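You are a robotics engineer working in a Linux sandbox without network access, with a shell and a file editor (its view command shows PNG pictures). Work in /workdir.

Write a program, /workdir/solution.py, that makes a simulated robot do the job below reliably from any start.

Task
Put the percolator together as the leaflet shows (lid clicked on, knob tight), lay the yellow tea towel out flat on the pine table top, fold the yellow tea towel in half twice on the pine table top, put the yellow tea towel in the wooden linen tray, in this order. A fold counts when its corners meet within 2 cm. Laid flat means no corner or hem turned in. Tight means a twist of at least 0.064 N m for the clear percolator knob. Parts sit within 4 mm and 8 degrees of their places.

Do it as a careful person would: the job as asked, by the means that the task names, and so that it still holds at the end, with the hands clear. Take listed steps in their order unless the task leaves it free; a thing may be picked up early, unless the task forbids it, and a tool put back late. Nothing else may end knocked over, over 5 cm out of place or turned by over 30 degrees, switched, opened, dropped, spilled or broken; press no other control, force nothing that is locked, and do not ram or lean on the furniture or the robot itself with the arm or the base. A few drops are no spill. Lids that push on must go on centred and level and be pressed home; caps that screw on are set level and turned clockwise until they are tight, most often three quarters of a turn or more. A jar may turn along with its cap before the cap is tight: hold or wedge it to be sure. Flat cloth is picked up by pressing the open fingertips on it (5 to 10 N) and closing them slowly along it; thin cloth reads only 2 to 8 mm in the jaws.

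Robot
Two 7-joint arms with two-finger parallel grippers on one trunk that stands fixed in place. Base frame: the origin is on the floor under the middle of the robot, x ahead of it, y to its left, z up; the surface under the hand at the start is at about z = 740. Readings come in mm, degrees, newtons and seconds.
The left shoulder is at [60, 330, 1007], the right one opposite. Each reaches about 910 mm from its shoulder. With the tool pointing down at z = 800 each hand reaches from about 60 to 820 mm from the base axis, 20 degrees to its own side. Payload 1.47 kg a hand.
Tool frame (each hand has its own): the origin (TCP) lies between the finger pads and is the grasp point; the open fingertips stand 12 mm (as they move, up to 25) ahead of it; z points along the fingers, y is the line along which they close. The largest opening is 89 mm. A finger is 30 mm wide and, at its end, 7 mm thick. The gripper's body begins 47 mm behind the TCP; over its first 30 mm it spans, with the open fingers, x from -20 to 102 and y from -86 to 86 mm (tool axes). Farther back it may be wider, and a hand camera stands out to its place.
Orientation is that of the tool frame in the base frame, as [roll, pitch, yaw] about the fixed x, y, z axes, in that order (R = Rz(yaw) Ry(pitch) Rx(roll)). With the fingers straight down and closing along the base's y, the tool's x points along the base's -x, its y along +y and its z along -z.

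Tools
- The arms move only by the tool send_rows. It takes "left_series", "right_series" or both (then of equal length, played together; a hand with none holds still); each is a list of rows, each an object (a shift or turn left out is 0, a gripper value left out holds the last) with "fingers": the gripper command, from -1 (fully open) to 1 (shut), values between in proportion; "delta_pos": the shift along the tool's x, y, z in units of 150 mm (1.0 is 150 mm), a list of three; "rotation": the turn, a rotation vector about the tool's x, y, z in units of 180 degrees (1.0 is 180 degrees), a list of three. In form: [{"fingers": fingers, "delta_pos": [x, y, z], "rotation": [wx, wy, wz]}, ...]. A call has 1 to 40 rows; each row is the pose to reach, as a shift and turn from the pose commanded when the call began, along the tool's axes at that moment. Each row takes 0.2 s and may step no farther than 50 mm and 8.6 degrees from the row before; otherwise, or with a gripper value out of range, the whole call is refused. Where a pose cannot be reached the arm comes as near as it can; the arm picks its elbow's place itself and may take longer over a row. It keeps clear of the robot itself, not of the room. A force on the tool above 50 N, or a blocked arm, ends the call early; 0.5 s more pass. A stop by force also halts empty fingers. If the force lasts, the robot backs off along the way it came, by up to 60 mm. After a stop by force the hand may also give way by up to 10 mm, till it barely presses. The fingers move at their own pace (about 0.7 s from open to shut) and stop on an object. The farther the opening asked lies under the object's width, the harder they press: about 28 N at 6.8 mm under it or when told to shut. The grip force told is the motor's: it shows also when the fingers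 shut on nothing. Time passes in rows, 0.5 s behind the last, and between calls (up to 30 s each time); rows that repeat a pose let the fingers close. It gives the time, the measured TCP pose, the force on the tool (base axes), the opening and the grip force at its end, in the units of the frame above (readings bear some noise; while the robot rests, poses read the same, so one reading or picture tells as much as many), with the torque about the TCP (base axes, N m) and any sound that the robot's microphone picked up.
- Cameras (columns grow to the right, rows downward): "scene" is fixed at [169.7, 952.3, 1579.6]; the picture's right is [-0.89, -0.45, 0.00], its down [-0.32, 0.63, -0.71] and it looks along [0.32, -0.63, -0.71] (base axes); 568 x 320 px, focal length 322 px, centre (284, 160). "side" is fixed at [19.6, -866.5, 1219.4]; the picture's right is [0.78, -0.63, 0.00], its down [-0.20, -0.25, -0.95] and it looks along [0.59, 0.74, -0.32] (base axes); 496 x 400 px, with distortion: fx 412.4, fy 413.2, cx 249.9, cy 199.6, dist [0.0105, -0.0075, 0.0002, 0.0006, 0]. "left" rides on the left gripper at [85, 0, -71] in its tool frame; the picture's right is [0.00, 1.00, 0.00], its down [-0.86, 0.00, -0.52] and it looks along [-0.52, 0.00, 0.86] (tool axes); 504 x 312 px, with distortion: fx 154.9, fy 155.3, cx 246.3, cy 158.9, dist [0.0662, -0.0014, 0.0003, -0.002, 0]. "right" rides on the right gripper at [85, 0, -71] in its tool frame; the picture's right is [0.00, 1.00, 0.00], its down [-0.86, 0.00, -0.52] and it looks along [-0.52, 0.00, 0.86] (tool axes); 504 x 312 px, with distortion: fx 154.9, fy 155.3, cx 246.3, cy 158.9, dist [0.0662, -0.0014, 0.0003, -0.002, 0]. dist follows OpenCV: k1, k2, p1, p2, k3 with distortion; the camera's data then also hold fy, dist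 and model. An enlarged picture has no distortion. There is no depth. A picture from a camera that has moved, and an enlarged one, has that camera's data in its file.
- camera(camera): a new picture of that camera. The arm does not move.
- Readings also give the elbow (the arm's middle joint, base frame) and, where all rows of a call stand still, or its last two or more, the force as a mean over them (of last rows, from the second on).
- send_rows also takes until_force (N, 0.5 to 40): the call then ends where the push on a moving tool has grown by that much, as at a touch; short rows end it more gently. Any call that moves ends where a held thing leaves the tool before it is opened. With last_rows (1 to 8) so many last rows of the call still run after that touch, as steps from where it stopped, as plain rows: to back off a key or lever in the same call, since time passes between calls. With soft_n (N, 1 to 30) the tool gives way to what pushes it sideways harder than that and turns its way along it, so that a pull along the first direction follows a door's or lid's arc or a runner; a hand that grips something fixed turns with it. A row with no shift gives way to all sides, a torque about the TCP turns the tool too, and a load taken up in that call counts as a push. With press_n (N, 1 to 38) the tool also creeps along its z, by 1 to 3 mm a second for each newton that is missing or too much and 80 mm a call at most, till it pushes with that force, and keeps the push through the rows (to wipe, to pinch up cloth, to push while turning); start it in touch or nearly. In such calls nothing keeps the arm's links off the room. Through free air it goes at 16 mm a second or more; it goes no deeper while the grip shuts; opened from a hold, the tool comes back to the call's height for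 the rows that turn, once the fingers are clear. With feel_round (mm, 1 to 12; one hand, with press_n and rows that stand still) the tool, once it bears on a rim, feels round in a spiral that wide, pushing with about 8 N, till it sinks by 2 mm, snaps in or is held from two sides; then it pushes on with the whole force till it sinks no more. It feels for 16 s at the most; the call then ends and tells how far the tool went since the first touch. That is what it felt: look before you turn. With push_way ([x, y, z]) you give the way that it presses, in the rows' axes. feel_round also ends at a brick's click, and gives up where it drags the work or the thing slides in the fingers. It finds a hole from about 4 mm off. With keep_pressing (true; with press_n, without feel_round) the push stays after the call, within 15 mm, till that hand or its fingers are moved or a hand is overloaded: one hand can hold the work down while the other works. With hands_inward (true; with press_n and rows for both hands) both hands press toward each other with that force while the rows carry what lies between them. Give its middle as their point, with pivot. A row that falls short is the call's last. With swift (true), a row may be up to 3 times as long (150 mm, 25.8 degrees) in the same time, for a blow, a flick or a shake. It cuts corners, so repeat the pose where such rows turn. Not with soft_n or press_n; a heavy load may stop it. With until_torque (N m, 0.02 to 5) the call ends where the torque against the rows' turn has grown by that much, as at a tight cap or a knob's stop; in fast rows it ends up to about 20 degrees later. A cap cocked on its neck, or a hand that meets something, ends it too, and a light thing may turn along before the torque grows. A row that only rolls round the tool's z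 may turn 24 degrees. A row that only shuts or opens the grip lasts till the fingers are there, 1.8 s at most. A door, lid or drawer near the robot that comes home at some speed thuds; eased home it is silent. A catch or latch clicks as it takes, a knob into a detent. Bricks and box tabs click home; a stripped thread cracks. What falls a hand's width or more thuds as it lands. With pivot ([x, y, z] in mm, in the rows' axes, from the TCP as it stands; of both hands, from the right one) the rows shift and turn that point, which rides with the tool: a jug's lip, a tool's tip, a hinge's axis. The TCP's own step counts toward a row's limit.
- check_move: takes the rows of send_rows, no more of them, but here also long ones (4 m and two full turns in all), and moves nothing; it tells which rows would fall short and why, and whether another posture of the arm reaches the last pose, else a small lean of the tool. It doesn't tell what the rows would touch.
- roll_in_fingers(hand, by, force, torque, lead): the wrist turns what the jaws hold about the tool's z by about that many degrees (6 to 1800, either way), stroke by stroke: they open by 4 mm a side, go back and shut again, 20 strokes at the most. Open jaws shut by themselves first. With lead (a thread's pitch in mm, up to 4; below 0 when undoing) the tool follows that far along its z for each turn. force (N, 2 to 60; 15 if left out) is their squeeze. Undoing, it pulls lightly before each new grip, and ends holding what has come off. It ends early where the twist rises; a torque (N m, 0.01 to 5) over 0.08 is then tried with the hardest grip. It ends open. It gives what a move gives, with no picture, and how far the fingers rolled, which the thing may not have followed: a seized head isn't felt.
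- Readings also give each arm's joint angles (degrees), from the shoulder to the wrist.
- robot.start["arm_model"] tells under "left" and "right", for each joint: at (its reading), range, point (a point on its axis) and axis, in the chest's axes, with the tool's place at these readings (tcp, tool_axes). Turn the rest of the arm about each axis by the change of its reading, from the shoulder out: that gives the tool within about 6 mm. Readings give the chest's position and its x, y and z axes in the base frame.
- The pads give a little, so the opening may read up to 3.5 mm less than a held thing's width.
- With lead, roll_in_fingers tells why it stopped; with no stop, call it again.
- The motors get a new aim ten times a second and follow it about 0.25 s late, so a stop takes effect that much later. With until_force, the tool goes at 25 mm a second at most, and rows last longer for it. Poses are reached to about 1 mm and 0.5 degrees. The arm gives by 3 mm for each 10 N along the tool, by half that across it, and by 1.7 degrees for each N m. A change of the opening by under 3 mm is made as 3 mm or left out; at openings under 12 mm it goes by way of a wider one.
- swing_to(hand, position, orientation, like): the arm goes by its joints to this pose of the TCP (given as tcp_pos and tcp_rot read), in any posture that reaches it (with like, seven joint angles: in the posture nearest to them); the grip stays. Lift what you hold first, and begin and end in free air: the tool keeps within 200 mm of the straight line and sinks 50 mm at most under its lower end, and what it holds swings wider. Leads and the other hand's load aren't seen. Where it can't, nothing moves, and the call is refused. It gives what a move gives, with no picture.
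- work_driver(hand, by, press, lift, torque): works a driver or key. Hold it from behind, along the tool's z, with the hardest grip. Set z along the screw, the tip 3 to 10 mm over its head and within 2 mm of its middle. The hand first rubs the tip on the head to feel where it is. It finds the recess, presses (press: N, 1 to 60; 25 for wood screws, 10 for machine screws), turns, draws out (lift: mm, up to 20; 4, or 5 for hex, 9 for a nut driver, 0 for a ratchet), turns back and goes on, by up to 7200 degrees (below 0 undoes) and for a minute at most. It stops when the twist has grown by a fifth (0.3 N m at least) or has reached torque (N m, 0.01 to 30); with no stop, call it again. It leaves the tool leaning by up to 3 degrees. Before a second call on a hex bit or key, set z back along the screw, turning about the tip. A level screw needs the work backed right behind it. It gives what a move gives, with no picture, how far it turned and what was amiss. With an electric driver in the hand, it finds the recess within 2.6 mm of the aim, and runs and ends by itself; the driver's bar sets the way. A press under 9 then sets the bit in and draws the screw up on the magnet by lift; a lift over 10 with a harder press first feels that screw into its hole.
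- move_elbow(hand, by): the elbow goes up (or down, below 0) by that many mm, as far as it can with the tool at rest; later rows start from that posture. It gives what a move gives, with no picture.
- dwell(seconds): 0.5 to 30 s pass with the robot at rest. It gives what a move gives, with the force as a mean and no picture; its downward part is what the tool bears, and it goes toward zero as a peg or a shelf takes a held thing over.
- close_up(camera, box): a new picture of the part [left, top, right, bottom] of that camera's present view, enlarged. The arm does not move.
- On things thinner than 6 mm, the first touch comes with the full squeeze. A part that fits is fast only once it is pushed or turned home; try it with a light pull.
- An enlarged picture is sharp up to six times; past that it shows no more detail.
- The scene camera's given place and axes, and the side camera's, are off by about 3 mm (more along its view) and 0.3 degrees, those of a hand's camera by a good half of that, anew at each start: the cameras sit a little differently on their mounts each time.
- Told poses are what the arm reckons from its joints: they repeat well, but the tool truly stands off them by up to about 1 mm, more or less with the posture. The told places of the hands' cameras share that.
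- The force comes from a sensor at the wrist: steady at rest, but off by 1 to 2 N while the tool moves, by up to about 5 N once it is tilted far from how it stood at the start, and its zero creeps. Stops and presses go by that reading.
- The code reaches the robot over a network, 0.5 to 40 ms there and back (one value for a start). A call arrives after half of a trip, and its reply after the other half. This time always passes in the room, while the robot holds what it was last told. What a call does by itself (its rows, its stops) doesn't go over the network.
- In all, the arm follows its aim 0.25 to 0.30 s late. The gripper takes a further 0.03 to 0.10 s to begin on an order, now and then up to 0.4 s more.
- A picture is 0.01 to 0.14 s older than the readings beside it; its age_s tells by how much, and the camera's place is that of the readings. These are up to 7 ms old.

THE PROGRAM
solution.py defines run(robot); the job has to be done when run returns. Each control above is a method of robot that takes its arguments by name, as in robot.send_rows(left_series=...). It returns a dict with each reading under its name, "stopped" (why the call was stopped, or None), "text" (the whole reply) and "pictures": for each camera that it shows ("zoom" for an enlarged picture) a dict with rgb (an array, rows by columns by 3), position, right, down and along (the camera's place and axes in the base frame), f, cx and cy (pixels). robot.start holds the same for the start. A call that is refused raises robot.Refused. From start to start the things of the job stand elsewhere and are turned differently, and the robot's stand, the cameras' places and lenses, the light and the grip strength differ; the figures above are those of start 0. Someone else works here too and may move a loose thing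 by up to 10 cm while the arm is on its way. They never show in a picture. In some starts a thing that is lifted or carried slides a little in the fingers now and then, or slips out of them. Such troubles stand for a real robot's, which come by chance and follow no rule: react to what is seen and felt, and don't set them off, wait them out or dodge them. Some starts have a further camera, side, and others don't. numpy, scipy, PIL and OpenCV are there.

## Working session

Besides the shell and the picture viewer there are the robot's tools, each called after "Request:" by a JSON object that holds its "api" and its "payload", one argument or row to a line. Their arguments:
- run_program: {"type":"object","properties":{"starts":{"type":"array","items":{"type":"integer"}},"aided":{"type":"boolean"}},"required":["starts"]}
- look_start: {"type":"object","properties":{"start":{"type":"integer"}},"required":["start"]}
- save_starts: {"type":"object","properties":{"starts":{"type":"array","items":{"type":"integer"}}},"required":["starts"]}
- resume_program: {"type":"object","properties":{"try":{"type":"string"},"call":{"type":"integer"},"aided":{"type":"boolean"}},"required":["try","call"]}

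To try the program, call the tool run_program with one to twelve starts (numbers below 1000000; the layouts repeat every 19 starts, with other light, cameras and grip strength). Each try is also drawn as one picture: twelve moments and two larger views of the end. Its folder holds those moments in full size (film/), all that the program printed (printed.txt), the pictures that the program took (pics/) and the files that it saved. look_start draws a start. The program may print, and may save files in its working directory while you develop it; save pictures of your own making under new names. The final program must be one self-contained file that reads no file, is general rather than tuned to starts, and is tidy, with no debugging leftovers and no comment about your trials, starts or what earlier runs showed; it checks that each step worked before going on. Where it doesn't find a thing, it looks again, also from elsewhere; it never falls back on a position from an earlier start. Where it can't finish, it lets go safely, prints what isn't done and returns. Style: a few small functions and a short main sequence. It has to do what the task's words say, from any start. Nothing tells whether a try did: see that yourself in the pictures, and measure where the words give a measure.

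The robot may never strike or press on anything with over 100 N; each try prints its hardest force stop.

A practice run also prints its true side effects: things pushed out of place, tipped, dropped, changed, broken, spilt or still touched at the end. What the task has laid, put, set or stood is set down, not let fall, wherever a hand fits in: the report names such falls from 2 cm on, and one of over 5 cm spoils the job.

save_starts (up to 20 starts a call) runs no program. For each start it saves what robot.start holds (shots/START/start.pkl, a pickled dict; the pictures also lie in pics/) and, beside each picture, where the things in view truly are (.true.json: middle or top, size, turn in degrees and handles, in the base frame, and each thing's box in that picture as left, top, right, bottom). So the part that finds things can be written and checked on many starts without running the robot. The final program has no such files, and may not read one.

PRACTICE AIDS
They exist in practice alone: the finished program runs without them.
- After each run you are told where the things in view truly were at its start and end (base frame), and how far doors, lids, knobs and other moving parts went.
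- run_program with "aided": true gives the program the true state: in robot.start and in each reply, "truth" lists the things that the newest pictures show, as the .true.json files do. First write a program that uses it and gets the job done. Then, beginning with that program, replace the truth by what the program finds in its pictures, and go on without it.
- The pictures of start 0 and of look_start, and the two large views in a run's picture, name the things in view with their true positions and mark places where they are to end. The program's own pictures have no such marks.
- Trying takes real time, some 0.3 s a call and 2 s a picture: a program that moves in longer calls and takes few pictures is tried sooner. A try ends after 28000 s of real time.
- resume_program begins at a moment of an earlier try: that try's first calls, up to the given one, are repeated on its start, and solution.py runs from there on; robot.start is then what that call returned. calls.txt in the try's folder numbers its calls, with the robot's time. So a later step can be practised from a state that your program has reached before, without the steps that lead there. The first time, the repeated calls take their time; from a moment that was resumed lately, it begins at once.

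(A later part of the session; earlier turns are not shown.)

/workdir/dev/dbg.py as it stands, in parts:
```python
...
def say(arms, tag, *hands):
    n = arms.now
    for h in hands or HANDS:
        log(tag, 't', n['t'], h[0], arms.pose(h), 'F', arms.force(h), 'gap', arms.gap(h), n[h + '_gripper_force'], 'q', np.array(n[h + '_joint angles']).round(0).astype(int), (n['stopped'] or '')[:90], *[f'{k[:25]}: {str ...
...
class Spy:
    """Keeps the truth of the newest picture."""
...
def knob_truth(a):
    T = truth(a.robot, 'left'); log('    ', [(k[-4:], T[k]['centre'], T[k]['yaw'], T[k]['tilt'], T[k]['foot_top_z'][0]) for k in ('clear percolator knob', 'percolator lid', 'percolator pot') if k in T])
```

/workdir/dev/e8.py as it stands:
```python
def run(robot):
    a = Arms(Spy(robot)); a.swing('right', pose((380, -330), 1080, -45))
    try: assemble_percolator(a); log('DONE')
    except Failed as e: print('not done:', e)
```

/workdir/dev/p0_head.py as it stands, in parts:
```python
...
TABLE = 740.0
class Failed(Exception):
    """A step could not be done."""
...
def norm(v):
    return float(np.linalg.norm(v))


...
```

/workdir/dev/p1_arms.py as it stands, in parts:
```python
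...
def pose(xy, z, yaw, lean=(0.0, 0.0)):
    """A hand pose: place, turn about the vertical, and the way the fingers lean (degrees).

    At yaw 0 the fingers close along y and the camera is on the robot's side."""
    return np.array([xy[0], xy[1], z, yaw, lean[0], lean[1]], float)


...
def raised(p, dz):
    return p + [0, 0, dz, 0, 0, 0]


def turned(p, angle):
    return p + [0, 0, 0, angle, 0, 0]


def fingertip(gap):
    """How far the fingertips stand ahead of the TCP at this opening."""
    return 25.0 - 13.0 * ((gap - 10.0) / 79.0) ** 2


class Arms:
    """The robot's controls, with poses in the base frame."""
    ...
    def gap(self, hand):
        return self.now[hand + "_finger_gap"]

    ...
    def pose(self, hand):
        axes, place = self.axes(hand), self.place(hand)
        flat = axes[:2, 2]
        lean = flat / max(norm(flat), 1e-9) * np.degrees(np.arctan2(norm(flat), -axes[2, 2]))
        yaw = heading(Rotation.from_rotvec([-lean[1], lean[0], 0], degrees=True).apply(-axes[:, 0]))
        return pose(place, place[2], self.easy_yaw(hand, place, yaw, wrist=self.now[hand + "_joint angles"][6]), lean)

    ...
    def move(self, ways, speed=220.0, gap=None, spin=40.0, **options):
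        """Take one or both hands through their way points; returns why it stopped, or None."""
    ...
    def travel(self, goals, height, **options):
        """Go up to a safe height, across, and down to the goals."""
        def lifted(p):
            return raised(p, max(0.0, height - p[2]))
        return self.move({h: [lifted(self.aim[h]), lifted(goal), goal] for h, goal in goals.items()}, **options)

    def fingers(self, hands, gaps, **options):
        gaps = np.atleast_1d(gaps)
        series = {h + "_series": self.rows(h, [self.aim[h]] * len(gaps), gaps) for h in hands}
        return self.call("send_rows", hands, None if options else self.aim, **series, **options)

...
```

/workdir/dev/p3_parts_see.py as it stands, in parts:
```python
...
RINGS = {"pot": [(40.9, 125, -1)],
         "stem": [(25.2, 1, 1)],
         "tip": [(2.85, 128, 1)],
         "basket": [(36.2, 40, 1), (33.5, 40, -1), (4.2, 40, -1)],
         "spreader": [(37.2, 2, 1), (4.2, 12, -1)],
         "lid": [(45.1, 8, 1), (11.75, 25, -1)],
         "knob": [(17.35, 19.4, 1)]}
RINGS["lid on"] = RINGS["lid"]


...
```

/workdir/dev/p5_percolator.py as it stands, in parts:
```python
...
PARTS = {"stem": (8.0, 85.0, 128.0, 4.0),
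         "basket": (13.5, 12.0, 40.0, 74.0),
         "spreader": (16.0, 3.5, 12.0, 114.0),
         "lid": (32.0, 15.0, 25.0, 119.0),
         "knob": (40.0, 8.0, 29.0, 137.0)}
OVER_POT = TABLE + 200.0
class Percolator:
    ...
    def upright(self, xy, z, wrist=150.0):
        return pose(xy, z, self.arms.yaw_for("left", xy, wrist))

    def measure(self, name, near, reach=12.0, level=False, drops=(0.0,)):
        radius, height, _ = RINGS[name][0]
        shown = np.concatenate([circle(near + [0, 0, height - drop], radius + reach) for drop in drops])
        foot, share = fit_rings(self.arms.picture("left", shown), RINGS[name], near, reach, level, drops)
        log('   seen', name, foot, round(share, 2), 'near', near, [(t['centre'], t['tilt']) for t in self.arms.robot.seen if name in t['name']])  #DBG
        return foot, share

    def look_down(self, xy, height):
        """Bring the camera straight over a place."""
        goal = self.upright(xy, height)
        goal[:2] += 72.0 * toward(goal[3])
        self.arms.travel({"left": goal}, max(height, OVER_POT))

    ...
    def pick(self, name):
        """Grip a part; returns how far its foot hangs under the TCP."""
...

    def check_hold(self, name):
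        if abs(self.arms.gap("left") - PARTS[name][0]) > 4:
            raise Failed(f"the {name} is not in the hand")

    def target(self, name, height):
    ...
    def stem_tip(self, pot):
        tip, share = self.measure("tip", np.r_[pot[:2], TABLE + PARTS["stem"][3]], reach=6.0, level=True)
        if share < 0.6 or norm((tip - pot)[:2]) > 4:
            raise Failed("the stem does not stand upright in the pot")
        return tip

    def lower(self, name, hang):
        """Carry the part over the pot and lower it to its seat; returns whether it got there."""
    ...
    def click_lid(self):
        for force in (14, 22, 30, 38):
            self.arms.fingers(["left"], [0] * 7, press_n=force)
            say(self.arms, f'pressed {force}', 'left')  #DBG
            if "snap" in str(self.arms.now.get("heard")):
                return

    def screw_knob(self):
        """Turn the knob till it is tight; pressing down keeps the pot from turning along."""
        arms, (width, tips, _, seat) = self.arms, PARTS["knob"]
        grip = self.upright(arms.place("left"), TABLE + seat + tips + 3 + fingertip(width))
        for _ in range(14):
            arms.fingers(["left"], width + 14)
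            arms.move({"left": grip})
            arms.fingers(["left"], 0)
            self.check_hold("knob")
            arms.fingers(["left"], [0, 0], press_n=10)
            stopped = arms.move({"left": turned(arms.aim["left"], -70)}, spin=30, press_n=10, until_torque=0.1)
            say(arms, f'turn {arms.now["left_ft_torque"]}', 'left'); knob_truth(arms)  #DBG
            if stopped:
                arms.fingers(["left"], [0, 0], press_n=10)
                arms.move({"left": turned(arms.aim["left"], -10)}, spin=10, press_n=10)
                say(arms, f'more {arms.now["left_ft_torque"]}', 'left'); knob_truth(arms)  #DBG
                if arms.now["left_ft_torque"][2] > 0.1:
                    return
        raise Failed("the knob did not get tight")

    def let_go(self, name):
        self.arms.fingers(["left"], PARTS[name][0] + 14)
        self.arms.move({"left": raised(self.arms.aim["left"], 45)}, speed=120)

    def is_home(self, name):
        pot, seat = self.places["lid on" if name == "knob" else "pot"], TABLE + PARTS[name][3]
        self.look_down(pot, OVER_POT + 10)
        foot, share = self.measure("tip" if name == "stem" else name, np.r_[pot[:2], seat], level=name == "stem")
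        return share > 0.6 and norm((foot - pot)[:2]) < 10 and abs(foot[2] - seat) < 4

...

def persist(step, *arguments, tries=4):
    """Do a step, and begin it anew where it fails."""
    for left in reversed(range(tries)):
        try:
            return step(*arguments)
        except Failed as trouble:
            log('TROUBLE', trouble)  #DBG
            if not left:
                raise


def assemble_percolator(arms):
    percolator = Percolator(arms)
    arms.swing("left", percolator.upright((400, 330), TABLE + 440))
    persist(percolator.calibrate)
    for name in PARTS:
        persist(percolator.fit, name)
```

```bash
cd /workdir; cat mk.sh lg.sh; cd dev; cat p4_towel_see.py tw.py off.py; ls ../runs
```

```text
#!/bin/bash
cd /workdir/dev; cat p0_head.py p1_arms.py p2_view.py p3_parts_see.py p4_towel_see.py dbg.py "$@" > ../solution.py; cd ..; python3 -c "import solution"; date
#!/bin/bash
# lg.sh run start [width]: compact log
cut -c9- runs/$1_start$2/log.txt | sed 's/ q \[[^]]*\]//; s/  */ /g; s/\[ /[/g; s/stopped in row [0-9]* (\(left\|right\) hand)/STOP/' | cut -c1-${3:-170}
# ---------------------------------------------------------------- seeing the towel

def local_mean(values, where, reach):
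    """The mean of the values round each cell, over the marked cells alone."""
    where = where.astype(np.float32)
    total, weight = 1e-6 * np.median(values[where > 0]), 1e-6
    for width, share in ((reach, 1.0), (3 * reach, 0.01)):
        total = total + share * cv2.GaussianBlur(values * where, (0, 0), width)
        weight = weight + share * cv2.GaussianBlur(where, (0, 0), width)
    return total / weight


def towel_mask(plan, allowed):
    """Where the plan shows the towel.

    Its yellow and its white squares are plain to tell; the pale ones between are told from
    the wood by the squares and the wood next to them, so that shadows do no harm."""
    red, yellow, bright = tints(plan.rgb)
    usable = plan.seen & allowed
    woody = usable & (red > 0.12) & (yellow > 0.2) & (yellow < 0.8)
    if woody.sum() < 500:
        return np.zeros_like(usable)
    red0, yellow0, bright0 = (np.median(c[woody]) for c in (red, yellow, bright))
    gold = usable & (yellow > yellow0 + 0.33) & (red < red0 + 0.2) & (bright > bright0 - 0.8)
    gold = morph(gold, cv2.MORPH_OPEN, 2 / plan.cell)
    if not gold.any():
        return gold
    near = ndimage.distance_transform_edt(~gold) * plan.cell < 36
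    white = near & usable & (yellow < yellow0 - 0.18) & (red > -0.2) & (bright > local_mean(bright, gold, 12) - 0.1)
    core = morph(gold | morph(white, cv2.MORPH_OPEN, 2 / plan.cell), cv2.MORPH_CLOSE, 12 / plan.cell)
    like_wood = np.abs(yellow - yellow0) < 0.18
    pale = morph(core & like_wood, cv2.MORPH_ERODE, 2 / plan.cell)
    if not pale.any():
        return largest(core)
    tone = red - 0.3 * bright
    pale_tone = local_mean(tone, pale, 9 / plan.cell)
    band = usable & morph(core, cv2.MORPH_DILATE, 23 / plan.cell) & (red > -0.2)
    mask = morph(core, cv2.MORPH_DILATE, 8 / plan.cell)
    for _ in range(3):
        wood = woody & like_wood & (bright > bright0 - 0.7) & ~morph(mask, cv2.MORPH_DILATE, 4 / plan.cell)
        middle = (pale_tone + np.maximum(local_mean(tone, wood, 9 / plan.cell), pale_tone + 0.1)) / 2
        mask = gold | white | band & (tone < middle)
        mask = ndimage.binary_fill_holes(morph(mask, cv2.MORPH_CLOSE, 3 / plan.cell))
        mask = largest(morph(mask, cv2.MORPH_OPEN, 2 / plan.cell), gold)
    return mask


def tips_of(outline, arm=32):
    """The outline's pointed places, as (point, direction into the cloth, angle)."""
    back, ahead = np.roll(outline, arm, 0) - outline, np.roll(outline, -arm, 0) - outline
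    angle = (np.degrees(np.arctan2(back[:, 1], back[:, 0]) - np.arctan2(ahead[:, 1], ahead[:, 0]))) % 360
    tips = []
    for i in np.flatnonzero((angle == ndimage.minimum_filter1d(angle, arm + 1, mode="wrap")) & (angle < 140)):
        sides = [outline[(i + way * np.arange(7, arm + 12)) % len(outline)] for way in (1, -1)]
        ways = [unit(s[len(s) // 2:].mean(0) - s[:len(s) // 2].mean(0)) for s in sides]
        point, opening = outline[i], (heading(ways[1]) - heading(ways[0])) % 360
        if 50 < opening < 130:
            run = np.linalg.solve(np.c_[ways[0], -ways[1]], sides[1].mean(0) - sides[0].mean(0))
            meeting = sides[0].mean(0) + run[0] * ways[0]
            point = meeting if norm(meeting - point) < 9 else point
        tips.append((point, toward(heading(ways[0]) + opening / 2), opening))
    return tips


TABLE = 740.0
LONG, SHORT = 420.0, 336.0
_N = [0]
def draw(plan, outline, tips, tag):
    im = plan.rgb.copy()
    q = np.clip(((outline - plan.low) / plan.cell).round().astype(int), 0, np.array(im.shape[:2]) - 1); im[q[:, 0], q[:, 1]] = (0, 0, 255)
    for p, d, a in tips:
        u, v = [tuple(int(k) for k in ((w - plan.low) / plan.cell)[::-1]) for w in (p, p + 30 * d)]
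        cv2.line(im, u, v, (255, 0, 0), 1)
    _N[0] += 1
    cv2.imwrite(f'p{_N[0]:02d}_{tag}.png', im[::-1, ::-1, ::-1])
def fingertip(gap):
    return 25.0 - 13.0 * ((gap - 10.0) / 79.0) ** 2
class Zone: pass
def outward(a, h, xy, angle):
    return unit(np.asarray(xy[:2]) - a.shoulder[h]) * angle
def park(a, h):
    a.move({h: pose((330, 400 * SIDE[h]), 1080, 45 * SIDE[h])}, gap=OPEN)
def look(a, h, z, centre=None, half=None, height=1090, tag='look'):
    centre = z.mid if centre is None else np.array(centre)
    half = z.half + 35 if half is None else np.array(half)
    xy = centre - [(height - 670) * 0.3 - 85, 0]
    yaw = a.easy_yaw(h, xy, 10 * SIDE[h], wrist=-120)
    a.move({h: [raised(a.pose(h), max(0, 900 - a.place(h)[2])), pose(xy, height, yaw)]}, gap=OPEN)
    v = a.picture(h); log('corners', np.array(truth_now(a, h)).astype(int).tolist())
    box = np.array([[centre[0] + i * half[0], centre[1] + j * half[1], TABLE] for i in (-1, 1) for j in (-1, 1)])
    plan = Plan([v, a.enlarge(h, v.box_round(box))], centre - half, centre + half, TABLE + 1)
    mask = towel_mask(plan, (plan.xy[..., 0] < z.high[0] - 3) & (plan.xy[..., 0] > z.low[0] + 3))
    outline = plan.outline(mask); tips = tips_of(outline); draw(plan, outline, tips, tag)
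    log(tag, 'area', round(mask.sum() / LONG / SHORT, 3), [(p.round().astype(int).tolist(), int(heading(d)), int(o)) for p, d, o in tips])
    return outline, tips
def truth_now(a, cam):
    for t in _LAST[0].get('truth', []):
        if t['name'] == 'yellow tea towel': return t['own_corners'] + [[t['lies_open'] * 100, t['top_z'], 0]]
    return []
_LAST = [{}]
def _picture(self, camera):
    _LAST[0] = self.robot.camera(camera=camera); return View(_LAST[0]['pictures'][camera])
Arms.picture = _picture
def pinch(a, spots, gap=50):
    """spots: hand -> (xy, yaw)"""
    touch = TABLE + fingertip(gap)
    a.move({h: [pose(xy, max(touch + 90, min(a.place(h)[2], 900)), yaw), pose(xy, touch + 20, yaw)] for h, (xy, yaw) in spots.items()}, gap=gap)
    a.move({h: pose(xy, touch + 3, yaw) for h, (xy, yaw) in spots.items()}, speed=60, until_force=7); say(a, 'touch', *spots)
    a.fingers(spots, [gap, gap, gap, 0, 0], press_n=7); say(a, 'shut', *spots)
    a.move({h: raised(a.pose(h), 25) for h in spots}, speed=60, gap=0); say(a, 'lift', *spots)
def release(a, hands, gap=45):
    a.fingers(hands, gap)
    a.move({h: raised(a.pose(h), 110) for h in hands}, speed=120)
def trail(a, z, end):
    h = 'right'; x = z.mid[0]; top = (x, z.mid[1] + 170)
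    yaw = a.easy_yaw(h, top, -45, wrist=-90)
    here = a.pose(h)
    a.move({h: [raised(here, 200), pose(top, 1310, yaw, outward(a, h, top, 55))]}); a.wait(1.0); say(a, 'hang', h); corners(a.robot)
    snap(a, 'side', (*top, 1030), 230)
    a.move({h: [pose((x, z.mid[1] + y), zz, yaw, outward(a, h, (x, z.mid[1] + y), l)) for y, zz, l in end]}, speed=130); say(a, 'trailed', h)
def stretch(a, z, most, height, yaws):
    def both(w): return {h: pose((z.mid[0] - 20, z.mid[1] + SIDE[h] * w / 2), height, yaws[h]) for h in HANDS}
    a.move({h: [raised(a.pose(h), max(0, 900 - a.place(h)[2])), both(270)[h]] for h in HANDS}, speed=160); say(a, 'up')
    stop = a.move(both(most), speed=25, until_force=2.5); say(a, 'taut'); corners(a.robot)
    snap(a, 'side', (z.mid[0], z.mid[1], height - 150), 260)
    return norm(a.place('left') - a.place('right'))
def lay(a, z, width, yaws, path):
    a.move({h: [pose((z.low[0] + x, z.mid[1] + SIDE[h] * width / 2), TABLE + zz, yaws[h]) for x, zz in path] for h in HANDS}, speed=130); say(a, 'laid')
def clear_table(a, robot):
    T = {t['name']: t for t in robot.start['truth']}
    a.swing('left', pose((380, 330), 1080, 45)); a.swing('right', pose((380, -330), 1080, -45))
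    T.update(truth(robot, 'right', 'left'))
    a.move({'right': pose((430, -50), 1100, -20)}); T.update(truth(robot, 'right'))
    y0 = T['pine table top']['top'][1]; x0 = T['pine table top']['top'][0] - 405
    D = T['draining tray']; ang = np.radians(D['yaw'] + 90)
    left = D['centre'][1] - 135 * np.cos(ang) - 105 * abs(np.sin(ang))
    L = T['linen box']; c = np.array(L['top'][:2]); ang = L['yaw'] + 90
    g = c + toward(ang - 90) * 109.5
    yaw = a.easy_yaw('right', g, ang, 180, wrist=0)
    a.move({'right': [pose(g, 900, yaw), pose(g, 785, yaw)]}, gap=45); a.fingers(['right'], 0)
    g2 = np.array([x0 + 190, left - 520 - 222])
    a.move({'right': pose(g2, 786, yaw - ang)}, speed=100); release(a, ['right'])
    F = T['percolator leaflet']; c = np.array(F['centre'][:2]); foot = c[0] - 96.5; ang = F['yaw'] + 90
    if foot - 210 * abs(np.sin(np.radians(ang))) < x0 + 395:
        goal = min(foot + 40, max(x0 + 400, foot + 3))
        def at(x, zz): return {h: pose((x, c[1] + 140 * SIDE[h]), zz, 20 * SIDE[h]) for h in HANDS}
        x = foot - 140 * abs(np.sin(np.radians(ang))) - 30
        a.move(at(x, 920), gap=0); a.move(at(x, 772)); a.move(at(goal - 13, 772), speed=50); say(a, 'pushed'); a.move(at(goal - 30, 920))
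        foot = goal; log(F, truth(robot, 'right')['percolator leaflet'])
    z = Zone(); z.low = np.array([x0, left - 520]); z.high = np.array([min(foot - 210 * abs(np.sin(np.radians(ang))) * (foot == c[0] - 96.5), x0 + 420), left]); z.mid = (z.low + z.high) / 2; z.half = (z.high - z.low) / 2
    log('zone', z.low, z.high); park(a, 'left')
    return z
def spot(a, h, tip, depth, wrist=-60):
    xy = tip[0] + depth * tip[1]
    return xy, a.easy_yaw(h, xy, heading(tip[1]) + 90, 180, wrist=wrist)
def spread(a, z, gap=50, depth=26):
    outline, tips = look(a, 'right', z, tag='heap')
    c = outline.mean(0); far = outline[np.argmax(np.linalg.norm(outline - c, axis=1))]
    pinch(a, {'right': spot(a, 'right', (far, unit(c - far)), 55)}, 70)
    trail(a, z, [(-130, 950, 20), (-200, 800, 0)]); release(a, ['right'], 70)
    outline, tips = look(a, 'right', z, tag='first')
    tip = max(tips, key=lambda t: t[0][1])
    pinch(a, {'right': spot(a, 'right', tip, depth)}, gap)
    trail(a, z, [(-220, 1040, 20)])
    outline, tips = look(a, 'left', z, centre=z.mid + [0, 110], half=(150, 150), height=960, tag='second')
    tip = max(tips, key=lambda t: t[0][1])
    pinch(a, {'left': spot(a, 'left', tip, depth)}, gap)
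    yaws = {h: a.easy_yaw(h, z.mid, 20 * SIDE[h], wrist=-120) for h in HANDS}
    w = stretch(a, z, 540, 1060, yaws); log('diagonal', w)
    lay(a, z, w - 15, yaws, [(20, 310), (60, 250), (330, 50), (345, 32)])
    release(a, ['left'])
    outline, tips = look(a, 'left', z, centre=z.mid + [0, 30], height=1050, tag='tips')
    near = [t for t in tips if abs(wrap(heading(t[1]))) < 35 and t[0][0] < z.low[0] + 230]
    tip = max(near, key=lambda t: t[0][1])
    pinch(a, {'left': spot(a, 'left', tip, depth, wrist=-90)}, gap)
    yaws = {'left': a.pose('left')[3] - wrap(heading(tip[1])), 'right': a.pose('right')[3]}
    w = stretch(a, z, 430, 1130, yaws); log('edge', w)
    yaws['left'] += 45; yaws['right'] = -45
    lay(a, z, w - 8, yaws, [(0, 380), (10, 320), (330, 50), (355, 30)])
    release(a, HANDS); park(a, 'left')
    return look(a, 'right', z, tag='laid')
import sys,json,glob,pickle,numpy as np,cv2
from PIL import Image
sys.path.insert(0,'/workdir')
def loadpic(f):
    d=json.load(open(f[:-4]+'.json')); d['rgb']=np.array(Image.open(f).convert('RGB')); return d
def ns(*parts):
    g={}
    for p in parts: exec(compile(open(f'/workdir/dev/{p}.py').read(),p,'exec'),g)
    return g
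def sheet(ims,cols,out='/workdir/m0.png',w=None):
    ims=[cv2.cvtColor(i,cv2.COLOR_GRAY2RGB) if i.ndim==2 else i for i in ims]
    if w: ims=[cv2.resize(i,(w,int(i.shape[0]*w/i.shape[1])),interpolation=cv2.INTER_AREA) for i in ims]
    H=max(i.shape[0] for i in ims);W=max(i.shape[1] for i in ims); R=(len(ims)+cols-1)//cols
    o=np.zeros((H*R,W*cols,3),np.uint8)
    for k,i in enumerate(ims): o[k//cols*H:k//cols*H+i.shape[0],k%cols*W:k%cols*W+i.shape[1]]=i
    Image.fromarray(o).save(out)
def things(s):
    T={}
    for f in glob.glob(f'/workdir/shots/{s}/pics/*.true.json'):
        for t in json.load(open(f))['things']: T[t['name']]=t
    return T
002_start2
003_start0
004_start0
004_start4
004_start8
005_start0
005_start10
005_start12
005_start4
005_start5
005_start7
006_start0
006_start1
006_start14
006_start2
006_start4
006_start5
006_start7
006_start8
007_start0
007_start11
007_start13
007_start2
008_start0
008_start13
009_start0
010_start13
010_start14
010_start2
010_start24
010_start35
010_start49
011_start13
012_start101
012_start102
012_start13
012_start14
012_start2
012_start24
012_start35
012_start49
013_start13
013_start24
```

```bash
cd /workdir; grep -n "turn\|more\|knob\|     \[" runs/013_start13/log.txt | cut -c1-260 | tail -50
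```

```text
36:[  128]    seen knob [410.5 450.6 744. ] 0.97 near [412. 452. 744.] [([412.0, 451.0, 758.0], 0)]
37:[  129]    seen knob [411.5 450.4 746.4] 0.93 near [410.5 450.6 744. ] [([412.0, 451.0, 758.0], 0)]
38:[  132] knob held t 130.2 l [410.2 450.5 775.2 349.1  -0.    0.3] F [0.2 0.3 0.2] gap 40.3 28.1 q [-29   4  10 150  -2  26 152] 
41:[  153] turn [0.03, 0.22, 0.02] t 146.5 l [541.1 274.7 911.9 253.8   0.2   0.1] F [-1.   0.6 10.3] gap 38.8 26.9 q [-21   7  29 119  -4  55  84] 
42:[  154]      [('knob', [541.0, 273.0, 891.0], 171.0, 0, 876.0), (' lid', [541.0, 273.0, 872.0], -121.0, 0, 859.0), (' pot', [539.0, 283.0, 802.0], 103.0, 0, 740.0)]
43:[  165] turn [0.04, 0.06, 0.02] t 155.7 l [542.2 275.6 905.  253.5   0.1  -0. ] F [-1.   1.6  9.4] gap 40.3 27.5 q [-18   8  26 120  -4  54  83] 
44:[  165]      [('knob', [542.0, 274.0, 890.0], 101.0, 0, 876.0), (' lid', [542.0, 274.0, 872.0], -122.0, 0, 859.0), (' pot', [540.0, 283.0, 802.0], 103.0, 0, 740.0)]
45:[  178] turn [0.04, 0.05, 0.03] t 165.4 l [542.  274.8 904.8 253.2   0.1  -0. ] F [2.9 1.9 9.2] gap 40.3 28.3 q [-16   7  23 120  -4  54  82] 
46:[  178]      [('knob', [541.0, 272.0, 890.0], 31.0, 0, 875.0), (' lid', [541.0, 272.0, 872.0], -123.0, 0, 859.0), (' pot', [539.0, 281.0, 803.0], 101.0, 0, 740.0)]
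47:[  191] turn [-0.07, -0.03, 0.04] t 175.4 l [542.3 274.4 904.1 253.7   0.7   0.2] F [4.2 0.4 9.8] gap 40.3 27.5 q [-13   7  20 120  -3  53  83] 
48:[  191]      [('knob', [541.0, 269.0, 889.0], -39.0, 1, 875.0), (' lid', [541.0, 269.0, 872.0], -127.0, 1, 859.0), (' pot', [541.0, 279.0, 803.0], 98.0, 1, 740.0)]
49:[  205] turn [-0.06, 0.0, 0.04] t 185.4 l [540.2 274.  902.2 253.6  -0.2  -0.3] F [2.6 0.1 9.8] gap 40.3 27.7 q [-11   7  18 120  -2  54  82] 
50:[  205]      [('knob', [538.0, 265.0, 888.0], -110.0, 0, 874.0), (' lid', [538.0, 265.0, 872.0], -132.0, 0, 859.0), (' pot', [537.0, 275.0, 802.0], 93.0, 0, 740.0)]
51:[  220] turn [-0.05, -0.1, 0.05] t 195.1 l [541.3 275.8 903.6 253.5   0.1  -0.1] F [ 4.2 -0.5 10. ] gap 40.3 27.8 q [ -9   7  16 120  -2  54  82] 
52:[  220]      [('knob', [539.0, 268.0, 888.0], -179.0, 0, 873.0), (' lid', [539.0, 268.0, 872.0], -132.0, 0, 859.0), (' pot', [539.0, 278.0, 803.0], 92.0, 0, 740.0)]
53:[  236] turn [-0.08, -0.15, 0.04] t 205.5 l [541.1 274.5 902.4 253.5   0.    0.1] F [4.2 0.2 9.5] gap 40.3 27.4 q [ -7   7  14 120  -2  53  82] 
54:[  237]      [('knob', [539.0, 268.0, 887.0], 111.0, 0, 873.0), (' lid', [539.0, 268.0, 872.0], -135.0, 0, 859.0), (' pot', [539.0, 278.0, 803.0], 90.0, 0, 740.0)]
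55:[  253] turn [0.02, 0.06, -0.03] t 215.8 l [539.5 273.5 902.7 257.2  -0.2   0.1] F [0.3 1.  0.9] gap 39.9 28.2 q [ -6   7  13 120  -2  54  86] stopped in row 12 (left hand): the torque grew by the amount asked; the commanded pose is 
56:[  254]      [('knob', [538.0, 266.0, 887.0], 45.0, 0, 872.0), (' lid', [538.0, 266.0, 872.0], -145.0, 0, 859.0), (' pot', [540.0, 275.0, 802.0], 79.0, 0, 740.0)]
57:[  259] more [0.04, 0.24, 0.12] t 218.6 l [541.6 273.  902.6 247.7   0.    0.1] F [1.1 0.  9. ] gap 39.9 27.8 q [ -6   7  13 120  -2  53  76] 
58:[  259]      [('knob', [539.0, 266.0, 887.0], 36.0, 0, 872.0), (' lid', [539.0, 266.0, 872.0], -146.0, 0, 859.0), (' pot', [541.0, 275.0, 802.0], 78.0, 0, 740.0)]
59:[  264]    seen knob [546.5 285.7 876.5] 0.56 near [539.8 274.3 877. ] [([539.0, 266.0, 887.0], 0)]
60:[  264] TROUBLE the knob does not sit in its place
61:[  266]    seen knob [412.  458.8 744. ] 0.53 near [410.5 450.6 744. ] [([539.0, 266.0, 887.0], 0)]
62:[  272]    seen knob [519.7 579.5 744. ] 0.47 near [514.  567.5 744. ] [([539.0, 266.0, 887.0], 0)]
63:[  275]    seen knob [449.3  80.6 744. ] 0.44 near [446.5  72.5 744. ] [([539.0, 266.0, 887.0], 0)]
64:[  280]    seen knob [449.2  78.1 744. ] 0.4 near [449.5  86.  744. ] [([539.0, 266.0, 887.0], 0)]
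65:[  282]    seen knob [517.3  35.6 744. ] 0.43 near [524.5  26.  744. ] [([539.0, 266.0, 887.0], 0)]
66:[  288]    seen knob [519.  580.2 744. ] 0.4 near [512.5 573.5 744. ] [([539.0, 266.0, 887.0], 0)]
67:[  291]    seen knob [428.5 137.5 744. ] 0.36 near [416.5 143.  744. ] [([539.0, 266.0, 887.0], 0)]
68:[  291] TROUBLE the percolator's knob was not found
69:[  293]    seen knob [410.  458.5 744. ] 0.35 near [410.5 450.6 744. ] [([539.0, 266.0, 887.0], 0)]
70:[  299]    seen knob [520.3 579.2 744. ] 0.43 near [514.  567.5 744. ] [([539.0, 266.0, 887.0], 0)]
71:[  302]    seen knob [450.   80.6 744. ] 0.36 near [446.5  72.5 744. ] [([539.0, 266.0, 887.0], 0)]
72:[  307]    seen knob [448.9  78.5 744. ] 0.33 near [449.5  86.  744. ] [([539.0, 266.0, 887.0], 0)]
73:[  309]    seen knob [516.8  36.4 744. ] 0.46 near [524.5  26.  744. ] [([539.0, 266.0, 887.0], 0)]
74:[  316]    seen knob [519.6 575.  744. ] 0.5 near [512.5 573.5 744. ] [([539.0, 266.0, 887.0], 0)]
75:[  318]    seen knob [229.3 436.3 744. ] 0.5 near [233.5 438.5 744. ] [([539.0, 266.0, 887.0], 0)]
76:[  318] TROUBLE the percolator's knob was not found
77:[  320]    seen knob [418.9 462.6 744. ] 0.51 near [410.5 450.6 744. ] [([539.0, 266.0, 887.0], 0)]
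78:[  326]    seen knob [447.9  81.6 744. ] 0.43 near [446.5  72.5 744. ] [([539.0, 266.0, 887.0], 0)]
79:[  329]    seen knob [520.3 578.6 744. ] 0.49 near [514. 569. 744.] [([539.0, 266.0, 887.0], 0)]
80:[  335]    seen knob [449.1  78.8 744. ] 0.42 near [451.   84.5 744. ] [([539.0, 266.0, 887.0], 0)]
81:[  336]    seen knob [515.9  35.2 744. ] 0.35 near [524.5  26.  744. ] [([539.0, 266.0, 887.0], 0)]
82:[  342]    seen knob [519.9 575.1 744. ] 0.46 near [512.5 573.5 744. ] [([539.0, 266.0, 887.0], 0)]
83:[  345]    seen knob [429.6 136.1 744. ] 0.46 near [416.5 141.5 744. ] [([539.0, 266.0, 887.0], 0)]
84:[  345] TROUBLE the percolator's knob was not found
```

```bash
cd /workdir; grep -n "turn\|more\|     \[" runs/013_start24/log.txt | cut -c1-200 | tail -22
cd dev; python3 - <<'EOF'
import re
s=open('p5_percolator.py').read()
a=s.index('    def screw_knob(self):'); b=s.index('    def let_go(self, name):')
s=s[:a]+'''    def twist_knob(self, angle, spin, press, torque):
        """Grip the knob afresh and turn it, pressing so that the pot stays; returns the turn and whether it resists."""
        arms, (width, tips, _, seat) = self.arms, PARTS["knob"]
        height = TABLE + seat + tips + 3 + fingertip(width)
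        arms.fingers(["left"], width + 20)
        arms.move({"left": self.upright(self.places["lid on"], height)})
        axis, share = self.measure("lid's rim", self.places["lid on"], reach=8.0, level=True)
        if share > 0.5:
            self.places["lid on"] = axis
        grip = self.upright(self.places["lid on"], height)
        arms.move({"left": grip})
        arms.fingers(["left"], 0)
        self.check_hold("knob")
        arms.fingers(["left"], [0, 0], press_n=press)
        stopped = arms.move({"left": turned(arms.aim["left"], -angle)}, spin=spin, press_n=press, until_torque=torque)
        say(arms, f'turn {arms.now["left_ft_torque"]}', 'left'); knob_truth(arms)  #DBG
        return grip[3] - arms.pose("left")[3], bool(stopped) or arms.now["left_ft_torque"][2] > torque

    def screw_knob(self):
        """Turn the knob till it resists, then draw it tight with a slow, short turn."""
        total = 0.0
        for _ in range(18):
            turn, resists = self.twist_knob(75, spin=35, press=12, torque=0.075)
            total += turn
            if resists and self.twist_knob(16, spin=8, press=18, torque=0.11)[1]:
                if total > 270:
                    return
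                total += self.twist_knob(-20, spin=20, press=12, torque=0.3)[0]
        raise Failed("the percolator's knob did not get tight")

'''+s[b:]
a=s.index('    def is_home(self, name):'); b=s.index('def persist(')
s=s[:a]+'''    def put_back(self, name, hang):
        """Stand the part where it was taken from, if the hand still has it."""
        if self.holds(name):
            stand = self.upright(self.places[name], self.places[name][2] + hang)
            self.arms.travel({"left": raised(stand, 40)}, OVER_POT + 60)
            self.arms.move({"left": raised(stand, -4)}, speed=25, until_force=4)
        self.let_go(name)

    def is_home(self, name):
        pot, seat = self.places["pot"], TABLE + PARTS[name][3]
        self.look_down(pot, OVER_POT + 10)
        foot, share = self.measure("tip" if name == "stem" else name, np.r_[pot[:2], seat], level=name == "stem")
        return share > 0.6 and norm((foot - pot)[:2]) < 10 and abs(foot[2] - seat) < 4

    def fit(self, name):
        hang = self.pick(name)
        try:
            if not any(self.lower(name, hang) for _ in range(4)):
                raise Failed(f"the percolator's {name} does not go in")
        except Failed:
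            self.put_back(name, hang)
            raise
        if name == "lid":
            self.click_lid()
        if name != "knob":
            self.let_go(name)
            if not self.is_home(name):
                raise Failed(f"the percolator's {name} does not sit in its place")


'''+s[b:]
s=s.replace('''    def check_hold(self, name):
        if abs(self.arms.gap("left") - PARTS[name][0]) > 4:
            raise Failed(f"the {name} is not in the hand")
''','''    def holds(self, name):
        return abs(self.arms.gap("left") - PARTS[name][0]) < 4

    def check_hold(self, name):
        if not self.holds(name):
            raise Failed(f"the percolator's {name} is not in the hand")
''')
s=s.replace('''        if share < 0.6 or norm((tip - pot)[:2]) > 4:
            raise Failed("the stem does not stand upright in the pot")
        return tip
''','''        return tip if share > 0.6 else pot
''')
s=s.replace('''        persist(percolator.fit, name)
''','''        persist(percolator.fit, name)
    percolator.screw_knob()
    percolator.let_go("knob")
''')
open('p5_percolator.py','w').write(s)
s=open('p3_parts_see.py').read()
s=s.replace('RINGS["lid on"] = RINGS["lid"]\n','RINGS.update({"lid on": RINGS["lid"], "lid\'s rim": RINGS["lid"][:1]})\n')
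open('p3_parts_see.py','w').write(s)
EOF
cd ..; ./mk.sh p5_percolator.py e8.py; grep -n "" runs/013_start24/calls.txt | sed -n '1,3p'; grep -c "" runs/013_start24/calls.txt
```

```text
42:[  148] turn [0.02, 0.19, 0.02] t 138.4 l [569.7 428.9 911.9 271.2  -0.    0.1] F [-3.9  0.3 10.2] gap 38.8 26.5 q [-25  13  15 111  -4  57  83] 
43:[  149]      [('knob', [569.0, 430.0, 891.0], -175.0, 0, 876.0), (' lid', [569.0, 430.0, 872.0], -109.0, 0, 859.0), (' pot', [561.0, 435.0, 803.0], 155.0, 0, 740.0)]
44:[  161] turn [0.12, 0.14, 0.02] t 148.0 l [569.8 429.2 904.8 270.8   0.3   0.3] F [-2.1  0.9 10.5] gap 40.3 27.9 q [-23  13  12 112  -4  55  82] 
45:[  162]      [('knob', [570.0, 430.0, 890.0], 114.0, 0, 876.0), (' lid', [570.0, 430.0, 872.0], -110.0, 0, 859.0), (' pot', [561.0, 434.0, 802.0], 154.0, 0, 740.0)]
46:[  174] turn [-0.03, 0.06, 0.02] t 157.8 l [570.5 428.4 903.1 271.    0.1   0.2] F [ 0.2  1.2 10.4] gap 40.3 27.9 q [-20  13  10 112  -3  55  82] 
47:[  175]      [('knob', [570.0, 428.0, 890.0], 44.0, 0, 875.0), (' lid', [570.0, 428.0, 872.0], -112.0, 0, 859.0), (' pot', [562.0, 433.0, 802.0], 152.0, 0, 740.0)]
48:[  187] turn [0.08, -0.04, 0.02] t 167.6 l [570.5 427.4 903.1 271.2   0.4  -0.2] F [3.9 0.6 9.4] gap 40.3 27.4 q [-18  13   8 112  -2  55  82] 
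49:[  187]      [('knob', [570.0, 425.0, 889.0], -26.0, 1, 875.0), (' lid', [571.0, 425.0, 872.0], -117.0, 1, 859.0), (' pot', [563.0, 430.0, 803.0], 147.0, 1, 740.0)]
50:[  201] turn [-0.02, -0.1, 0.04] t 177.7 l [569.5 428.9 902.2 270.8   0.   -0.1] F [ 2.9  0.2 10.5] gap 40.0 28.4 q [-16  13   6 112  -1  55  81] 
51:[  201]      [('knob', [569.0, 422.0, 888.0], -97.0, 0, 874.0), (' lid', [569.0, 422.0, 872.0], -121.0, 0, 859.0), (' pot', [562.0, 428.0, 802.0], 143.0, 0, 740.0)]
52:[  215] turn [0.05, -0.03, 0.03] t 187.7 l [568.9 428.2 902.9 271.1   0.   -0.1] F [ 3.6 -0.9  9.3] gap 40.0 27.9 q [-14  13   4 112  -1  55  81] 
53:[  216]      [('knob', [569.0, 423.0, 888.0], -166.0, 0, 873.0), (' lid', [569.0, 423.0, 872.0], -124.0, 0, 859.0), (' pot', [562.0, 429.0, 803.0], 140.0, 0, 740.0)]
54:[  229] turn [0.06, 0.02, 0.03] t 196.7 l [569.7 428.5 903.7 270.8   0.1   0.1] F [ 3.4 -0.6 10.3] gap 39.7 27.5 q [-13  13   2 112  -1  55  80] 
55:[  230]      [('knob', [570.0, 424.0, 888.0], 125.0, 0, 873.0), (' lid', [570.0, 424.0, 872.0], -127.0, 0, 859.0), (' pot', [563.0, 430.0, 803.0], 138.0, 0, 740.0)]
56:[  246] turn [0.03, 0.08, -0.02] t 206.9 l [568.3 428.1 902.6 276.9  -0.   -0. ] F [-0.1  0.1  0.9] gap 40.0 27.9 q [-11  13   0 112   0  55  86] stopped in row 12 (left hand): the torque grew by t
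57:[  246]      [('knob', [569.0, 422.0, 887.0], 62.0, 0, 872.0), (' lid', [569.0, 422.0, 872.0], -130.0, 0, 859.0), (' pot', [562.0, 429.0, 802.0], 135.0, 0, 740.0)]
58:[  252] more [-0.02, 0.26, 0.12] t 209.7 l [570.1 428.6 902.5 267.5   0.2  -0. ] F [-1.7 -0.5 10.5] gap 40.0 28.0 q [-12  13   1 112   0  55  77] 
59:[  252]      [('knob', [570.0, 423.0, 887.0], 52.0, 0, 872.0), (' lid', [570.0, 423.0, 872.0], -130.0, 0, 859.0), (' pot', [563.0, 430.0, 802.0], 134.0, 0, 740.0)]
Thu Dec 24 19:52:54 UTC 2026
1:1 1.0 s dwell
2:2 3.4 s swing_to
3:3 4.6 s swing_to
285
```

Request:
{"api": "run_program", "payload": {
  "starts": [13,101],
  "aided": true
}}

```text
start 13: the program ran to its end; ended at 238 s after 203 calls; force stops 0; side effects: none; picture: runs/014_start13/film.png
truly, at the start (base frame, mm): percolator pot middle [539.0, 284.0, 802.0], turned 103.0 degrees; pump stem middle [396.0, 270.0, 808.0], turned -95.0 degrees; grounds basket middle [401.0, 363.0, 764.0], turned -95.0 degrees; spreader plate middle [288.0, 294.0, 750.0], turned -95.0 degrees; percolator lid middle [302.0, 418.0, 756.0], turned -95.0 degrees; clear percolator knob middle [412.0, 451.0, 758.0], turned -95.0 degrees; yellow tea towel middle [446.0, 49.0, 768.0], its own corners [[354.0, -13.0, 741.0], [435.0, 108.0, 741.0], [387.0, 149.0, 741.0], [505.0, -71.0, 741.0]], 21% lying open; pine table top top [620.0, 48.0, 740.0], turned 90.0 degrees; linen box top [421.0, -290.0, 746.0], turned -97.0 degrees; wooden linen tray middle [421.0, -290.0, 762.0], turned -97.0 degrees; percolator leaflet middle [720.0, 48.0, 873.0], turned -90.0 degrees; draining tray middle [346.0, 364.0, 746.0], turned -95.0 degrees
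truly, at the end (base frame, mm): percolator pot middle [546.0, 278.0, 802.0], turned 97.0 degrees; pump stem middle [548.0, 268.0, 808.0], turned -97.0 degrees; grounds basket middle [548.0, 268.0, 834.0], turned -113.0 degrees; spreader plate middle [548.0, 268.0, 860.0], turned -93.0 degrees; percolator lid middle [547.0, 268.0, 872.0], turned -128.0 degrees; clear percolator knob middle [547.0, 268.0, 887.0], turned 63.0 degrees; yellow tea towel middle [446.0, 49.0, 768.0], its own corners [[354.0, -13.0, 741.0], [435.0, 108.0, 741.0], [387.0, 149.0, 741.0], [505.0, -71.0, 741.0]], 21% lying open; pine table top top [620.0, 48.0, 740.0], turned 90.0 degrees; linen box top [421.0, -290.0, 746.0], turned -97.0 degrees; percolator leaflet middle [720.0, 48.0, 873.0], turned -90.0 degrees; draining tray middle [346.0, 364.0, 746.0], turned -95.0 degrees; wooden linen tray middle [421.0, -290.0, 762.0], turned -97.0 degrees; swivel spout middle [650.0, 605.0, 792.0], turned -90.0 degrees; pump leaflet middle [929.0, 273.0, 873.0], turned -90.0 degrees; spout rest middle [653.0, 605.0, 763.0], turned -90.0 degrees

start 101: the program ran to its end; ended at 237 s after 204 calls; force stops 0; side effects: none; picture: runs/014_start101/film.png
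truly, at the start (base frame, mm): percolator pot middle [581.0, 331.0, 802.0], turned 137.0 degrees; pump stem middle [401.0, 176.0, 808.0], turned -89.0 degrees; grounds basket middle [397.0, 269.0, 764.0], turned -89.0 degrees; spreader plate middle [291.0, 190.0, 750.0], turned -89.0 degrees; percolator lid middle [294.0, 315.0, 756.0], turned -89.0 degrees; clear percolator knob middle [400.0, 358.0, 758.0], turned -89.0 degrees; yellow tea towel middle [452.0, -98.0, 767.0], its own corners [[369.0, -162.0, 741.0], [423.0, -44.0, 741.0], [389.0, -29.0, 741.0], [539.0, -188.0, 741.0]], 20% lying open; pine table top top [620.0, -52.0, 740.0], turned 90.0 degrees; linen box top [396.0, -347.0, 746.0], turned -86.0 degrees; percolator leaflet middle [687.0, -55.0, 873.0], turned -92.0 degrees; wooden linen tray middle [396.0, -347.0, 762.0], turned -86.0 degrees; draining tray middle [343.0, 265.0, 746.0], turned -89.0 degrees
truly, at the end (base frame, mm): percolator pot middle [595.0, 330.0, 802.0], turned 126.0 degrees; pump stem middle [602.0, 323.0, 808.0], turned -76.0 degrees; grounds basket middle [602.0, 323.0, 834.0], turned -91.0 degrees; spreader plate middle [602.0, 323.0, 860.0], turned -66.0 degrees; percolator lid middle [601.0, 323.0, 872.0], turned -97.0 degrees; clear percolator knob middle [601.0, 323.0, 887.0], turned 81.0 degrees; yellow tea towel middle [452.0, -98.0, 767.0], its own corners [[369.0, -162.0, 741.0], [423.0, -44.0, 741.0], [389.0, -29.0, 741.0], [539.0, -188.0, 741.0]], 20% lying open; pine table top top [620.0, -52.0, 740.0], turned 90.0 degrees; linen box top [396.0, -347.0, 746.0], turned -86.0 degrees; swivel spout middle [650.0, 505.0, 792.0], turned -90.0 degrees; spout rest middle [653.0, 505.0, 763.0], turned -90.0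 degrees; wooden linen tray middle [396.0, -347.0, 762.0], turned -86.0 degrees; draining tray middle [343.0, 265.0, 746.0], turned -89.0 degrees; nylon bearing ring middle [555.0, 605.0, 744.0], turned -90.0 degrees; blue index button middle [635.0, 615.0, 745.0], turned -90.0 degrees; pump leaflet middle [929.0, 173.0, 873.0], turned -90.0 degrees
```

```bash
cd /workdir; ./lg.sh 014 13 200 | tail -28; ./lg.sh 014 101 120 | grep -i "turn\|TROUB\|DONE"
```

```text
 seen lid's rim [540. 274.1 859.2] 0.69 near [539.8 274.4 859.2] []
turn [0.06, 0.12, 0.02] t 150.6 l [541.6 274.5 911.9 248.6 0.2 0. ] F [-1. 2.8 13.5] gap 38.8 27.4 
 [('knob', [541.0, 273.0, 891.0], 165.0, 0, 876.0), (' lid', [541.0, 273.0, 872.0], -122.0, 0, 859.0), (' pot', [539.0, 283.0, 802.0], 103.0, 0, 740.0)]
 seen lid's rim [540.2 273.5 859.2] 0.62 near [540. 274.1 859.2] []
turn [0.1, 0.06, 0.02] t 162.4 l [541.7 274.1 911.4 248.1 -0. 0. ] F [-0.5 1.8 11.9] gap 38.8 28.2 
 [('knob', [541.0, 272.0, 890.0], 89.0, 0, 875.0), (' lid', [541.0, 272.0, 872.0], -122.0, 0, 859.0), (' pot', [539.0, 282.0, 802.0], 103.0, 0, 740.0)]
 seen lid's rim [540.1 272.5 859.2] 0.61 near [540.2 273.5 859.2] []
turn [0.07, 0.3, -0.02] t 173.5 l [541.7 273.2 910.7 248.2 0.3 0.1] F [-1.4 2. 12.7] gap 38.4 27.6 
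 [('knob', [542.0, 272.0, 889.0], 14.0, 0, 875.0), (' lid', [542.0, 272.0, 872.0], -122.0, 0, 859.0), (' pot', [540.0, 281.0, 802.0], 102.0, 0, 740.0)]
 seen lid's rim [540.4 272.1 859.2] 0.65 near [540.1 272.5 859.2] []
turn [0.2, 0.41, 0.03] t 185.3 l [542. 272.4 910.7 248.4 -0.3 0. ] F [0.6 1.8 11.9] gap 38.4 27.6 
 [('knob', [542.0, 271.0, 889.0], -61.0, 0, 874.0), (' lid', [542.0, 271.0, 872.0], -123.0, 0, 859.0), (' pot', [540.0, 281.0, 802.0], 101.0, 0, 740.0)]
 seen lid's rim [540.7 271.6 859.2] 0.61 near [540.4 272.1 859.2] []
turn [0.09, 0.3, 0.03] t 196.3 l [543.5 272.4 910.9 248.3 0.1 0.3] F [-1.5 1.8 12.5] gap 38.4 27.4 
 [('knob', [543.0, 271.0, 888.0], -136.0, 0, 874.0), (' lid', [543.0, 271.0, 872.0], -125.0, 0, 859.0), (' pot', [542.0, 281.0, 802.0], 100.0, 0, 740.0)]
 seen lid's rim [542. 271.6 859.2] 0.62 near [540.7 271.6 859.2] []
turn [0.12, 0.38, 0.02] t 207.4 l [544.5 271.6 911.4 248.2 0.1 0.3] F [1.8 0.7 12.5] gap 37.2 28.2 
 [('knob', [544.0, 270.0, 888.0], 149.0, 0, 873.0), (' lid', [544.0, 270.0, 872.0], -127.0, 0, 859.0), (' pot', [543.0, 280.0, 803.0], 98.0, 0, 740.0)]
 seen lid's rim [543.2 270.3 859.2] 0.58 near [542. 271.6 859.2] []
turn [0.18, 0.41, 0.04] t 219.4 l [545.1 271.2 910.1 248.1 -0.3 -0.3] F [-0.1 2. 11.4] gap 37.6 28.0 
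 [('knob', [545.0, 269.0, 887.0], 74.0, 0, 872.0), (' lid', [545.0, 269.0, 872.0], -128.0, 0, 859.0), (' pot', [544.0, 279.0, 802.0], 97.0, 0, 740.0)]
 seen lid's rim [543.9 269.5 859.2] 0.68 near [543.2 270.3 859.2] []
turn [-0.06, 0.07, -0.02] t 228.5 l [544.5 269.1 911.9 316.9 -0. -0. ] F [-0.5 -0.9 1.5] gap 36.9 27.5 STOP: the torque grew by the amount asked; the commanded pose is n
 [('knob', [544.0, 268.0, 887.0], 68.0, 0, 872.0), (' lid', [544.0, 268.0, 872.0], -124.0, 0, 859.0), (' pot', [542.0, 278.0, 803.0], 101.0, 0, 740.0)]
 seen lid's rim [543. 268.6 859.2] 0.64 near [543.9 269.5 859.2] []
turn [-0.05, 0.07, 0.0] t 235.5 l [546.5 270.1 910.5 317.9 0.4 -0.2] F [-0.1 0.8 1.1] gap 37.2 28.4 STOP: the torque grew by the amount asked; the commanded pose is n
 [('knob', [547.0, 268.0, 887.0], 63.0, 0, 872.0), (' lid', [547.0, 268.0, 872.0], -128.0, 0, 859.0), (' pot', [546.0, 278.0, 803.0], 97.0, 0, 740.0)]
DONE
turn [-0.01, 0.31, 0.02] t 152.2 l [589.7 325.6 911.7 254.6 0.2 0. ] F [0.2 0.9 11.9] gap 38.8 26.8 
turn [0.0, 0.04, 0.02] t 163.1 l [590. 326.2 911.2 254.6 0.2 0.4] F [0.1 1.3 11.3] gap 38.8 27.3 
turn [0.05, 0.29, 0.01] t 174.4 l [590.7 325.3 910.5 254.8 0.2 0. ] F [-0.3 1.6 12.7] gap 38.4 27.1 
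turn [-0.02, 0.34, 0.0] t 185.5 l [592.3 324.7 911.9 254.4 0. -0. ] F [2. 1.6 12.1] gap 38.0 28.0 
turn [0.08, 0.3, 0.01] t 196.5 l [593.1 324.4 910.1 254.6 0. 0.1] F [0.9 1.4 10.5] gap 38.4 27.7 
turn [0.05, 0.35, 0.01] t 207.6 l [593.9 323.6 910.2 254.7 0.2 0.1] F [0.9 1.8 11.3] gap 37.6 28.2 
turn [0.02, 0.36, 0.01] t 219.0 l [595.7 323.5 910.3 254.7 0.3 0.2] F [0.7 2.2 11.9] gap 37.6 27.9 
turn [-0.11, 0.14, 0.0] t 227.6 l [596.9 322.5 911.3 314.9 -0. -0.6] F [-1.1 0.2 1.7] gap 37.2 27.6 STOP: the torque gre
turn [-0.08, 0.09, -0.03] t 235.1 l [599.4 323.9 911.4 323.6 0.7 -0.2] F [-0.7 0.4 1.2] gap 36.8 27.7 STOP: the torque g
DONE
```

```bash
cd /workdir; ./lg.sh 014 101 140 | grep "'knob'" | sed -n '1p;7,9p'; tail -12 runs/014_start13/calls.txt; cat > dev/e9.py <<'EOF'
def run(robot):
    a = Arms(Spy(robot)); knob_truth(a)
    for press in (18, 18, 18, 18, 18, 18, 26, 26, 26, 36, 36, 36, 36):
        a.fingers(['left'], [0, 0], press_n=press)
        a.move({'left': turned(a.aim['left'], -3)}, spin=8, press_n=press)
        say(a, f'turn {a.now["left_ft_torque"]}', 'left'); knob_truth(a)
EOF
./mk.sh p5_percolator.py e9.py
```

```text
 [('knob', [590.0, 324.0, 891.0], -169.0, 0, 876.0), (' lid', [590.0, 324.0, 872.0], -85.0, 0, 859.0), (' pot', [583.0, 330.0, 802.0], 138.0
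 [('knob', [596.0, 322.0, 887.0], 101.0, 0, 872.0), (' lid', [596.0, 322.0, 872.0], -94.0, 0, 859.0), (' pot', [590.0, 329.0, 803.0], 129.0,
 [('knob', [598.0, 320.0, 887.0], 87.0, 0, 872.0), (' lid', [598.0, 320.0, 872.0], -94.0, 0, 859.0), (' pot', [592.0, 328.0, 802.0], 129.0, 
 [('knob', [601.0, 323.0, 887.0], 81.0, 0, 872.0), (' lid', [601.0, 323.0, 872.0], -97.0, 0, 859.0), (' pot', [595.0, 330.0, 802.0], 126.0, 
192 228.5 s camera
193 229.7 s send_rows
194 230.7 s send_rows
195 230.7 s camera
196 230.8 s close_up
197 231.8 s send_rows
198 233.0 s send_rows
199 233.9 s send_rows
200 235.5 s send_rows
201 235.6 s camera
202 236.6 s send_rows
203 237.8 s send_rows
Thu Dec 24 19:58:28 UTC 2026
```

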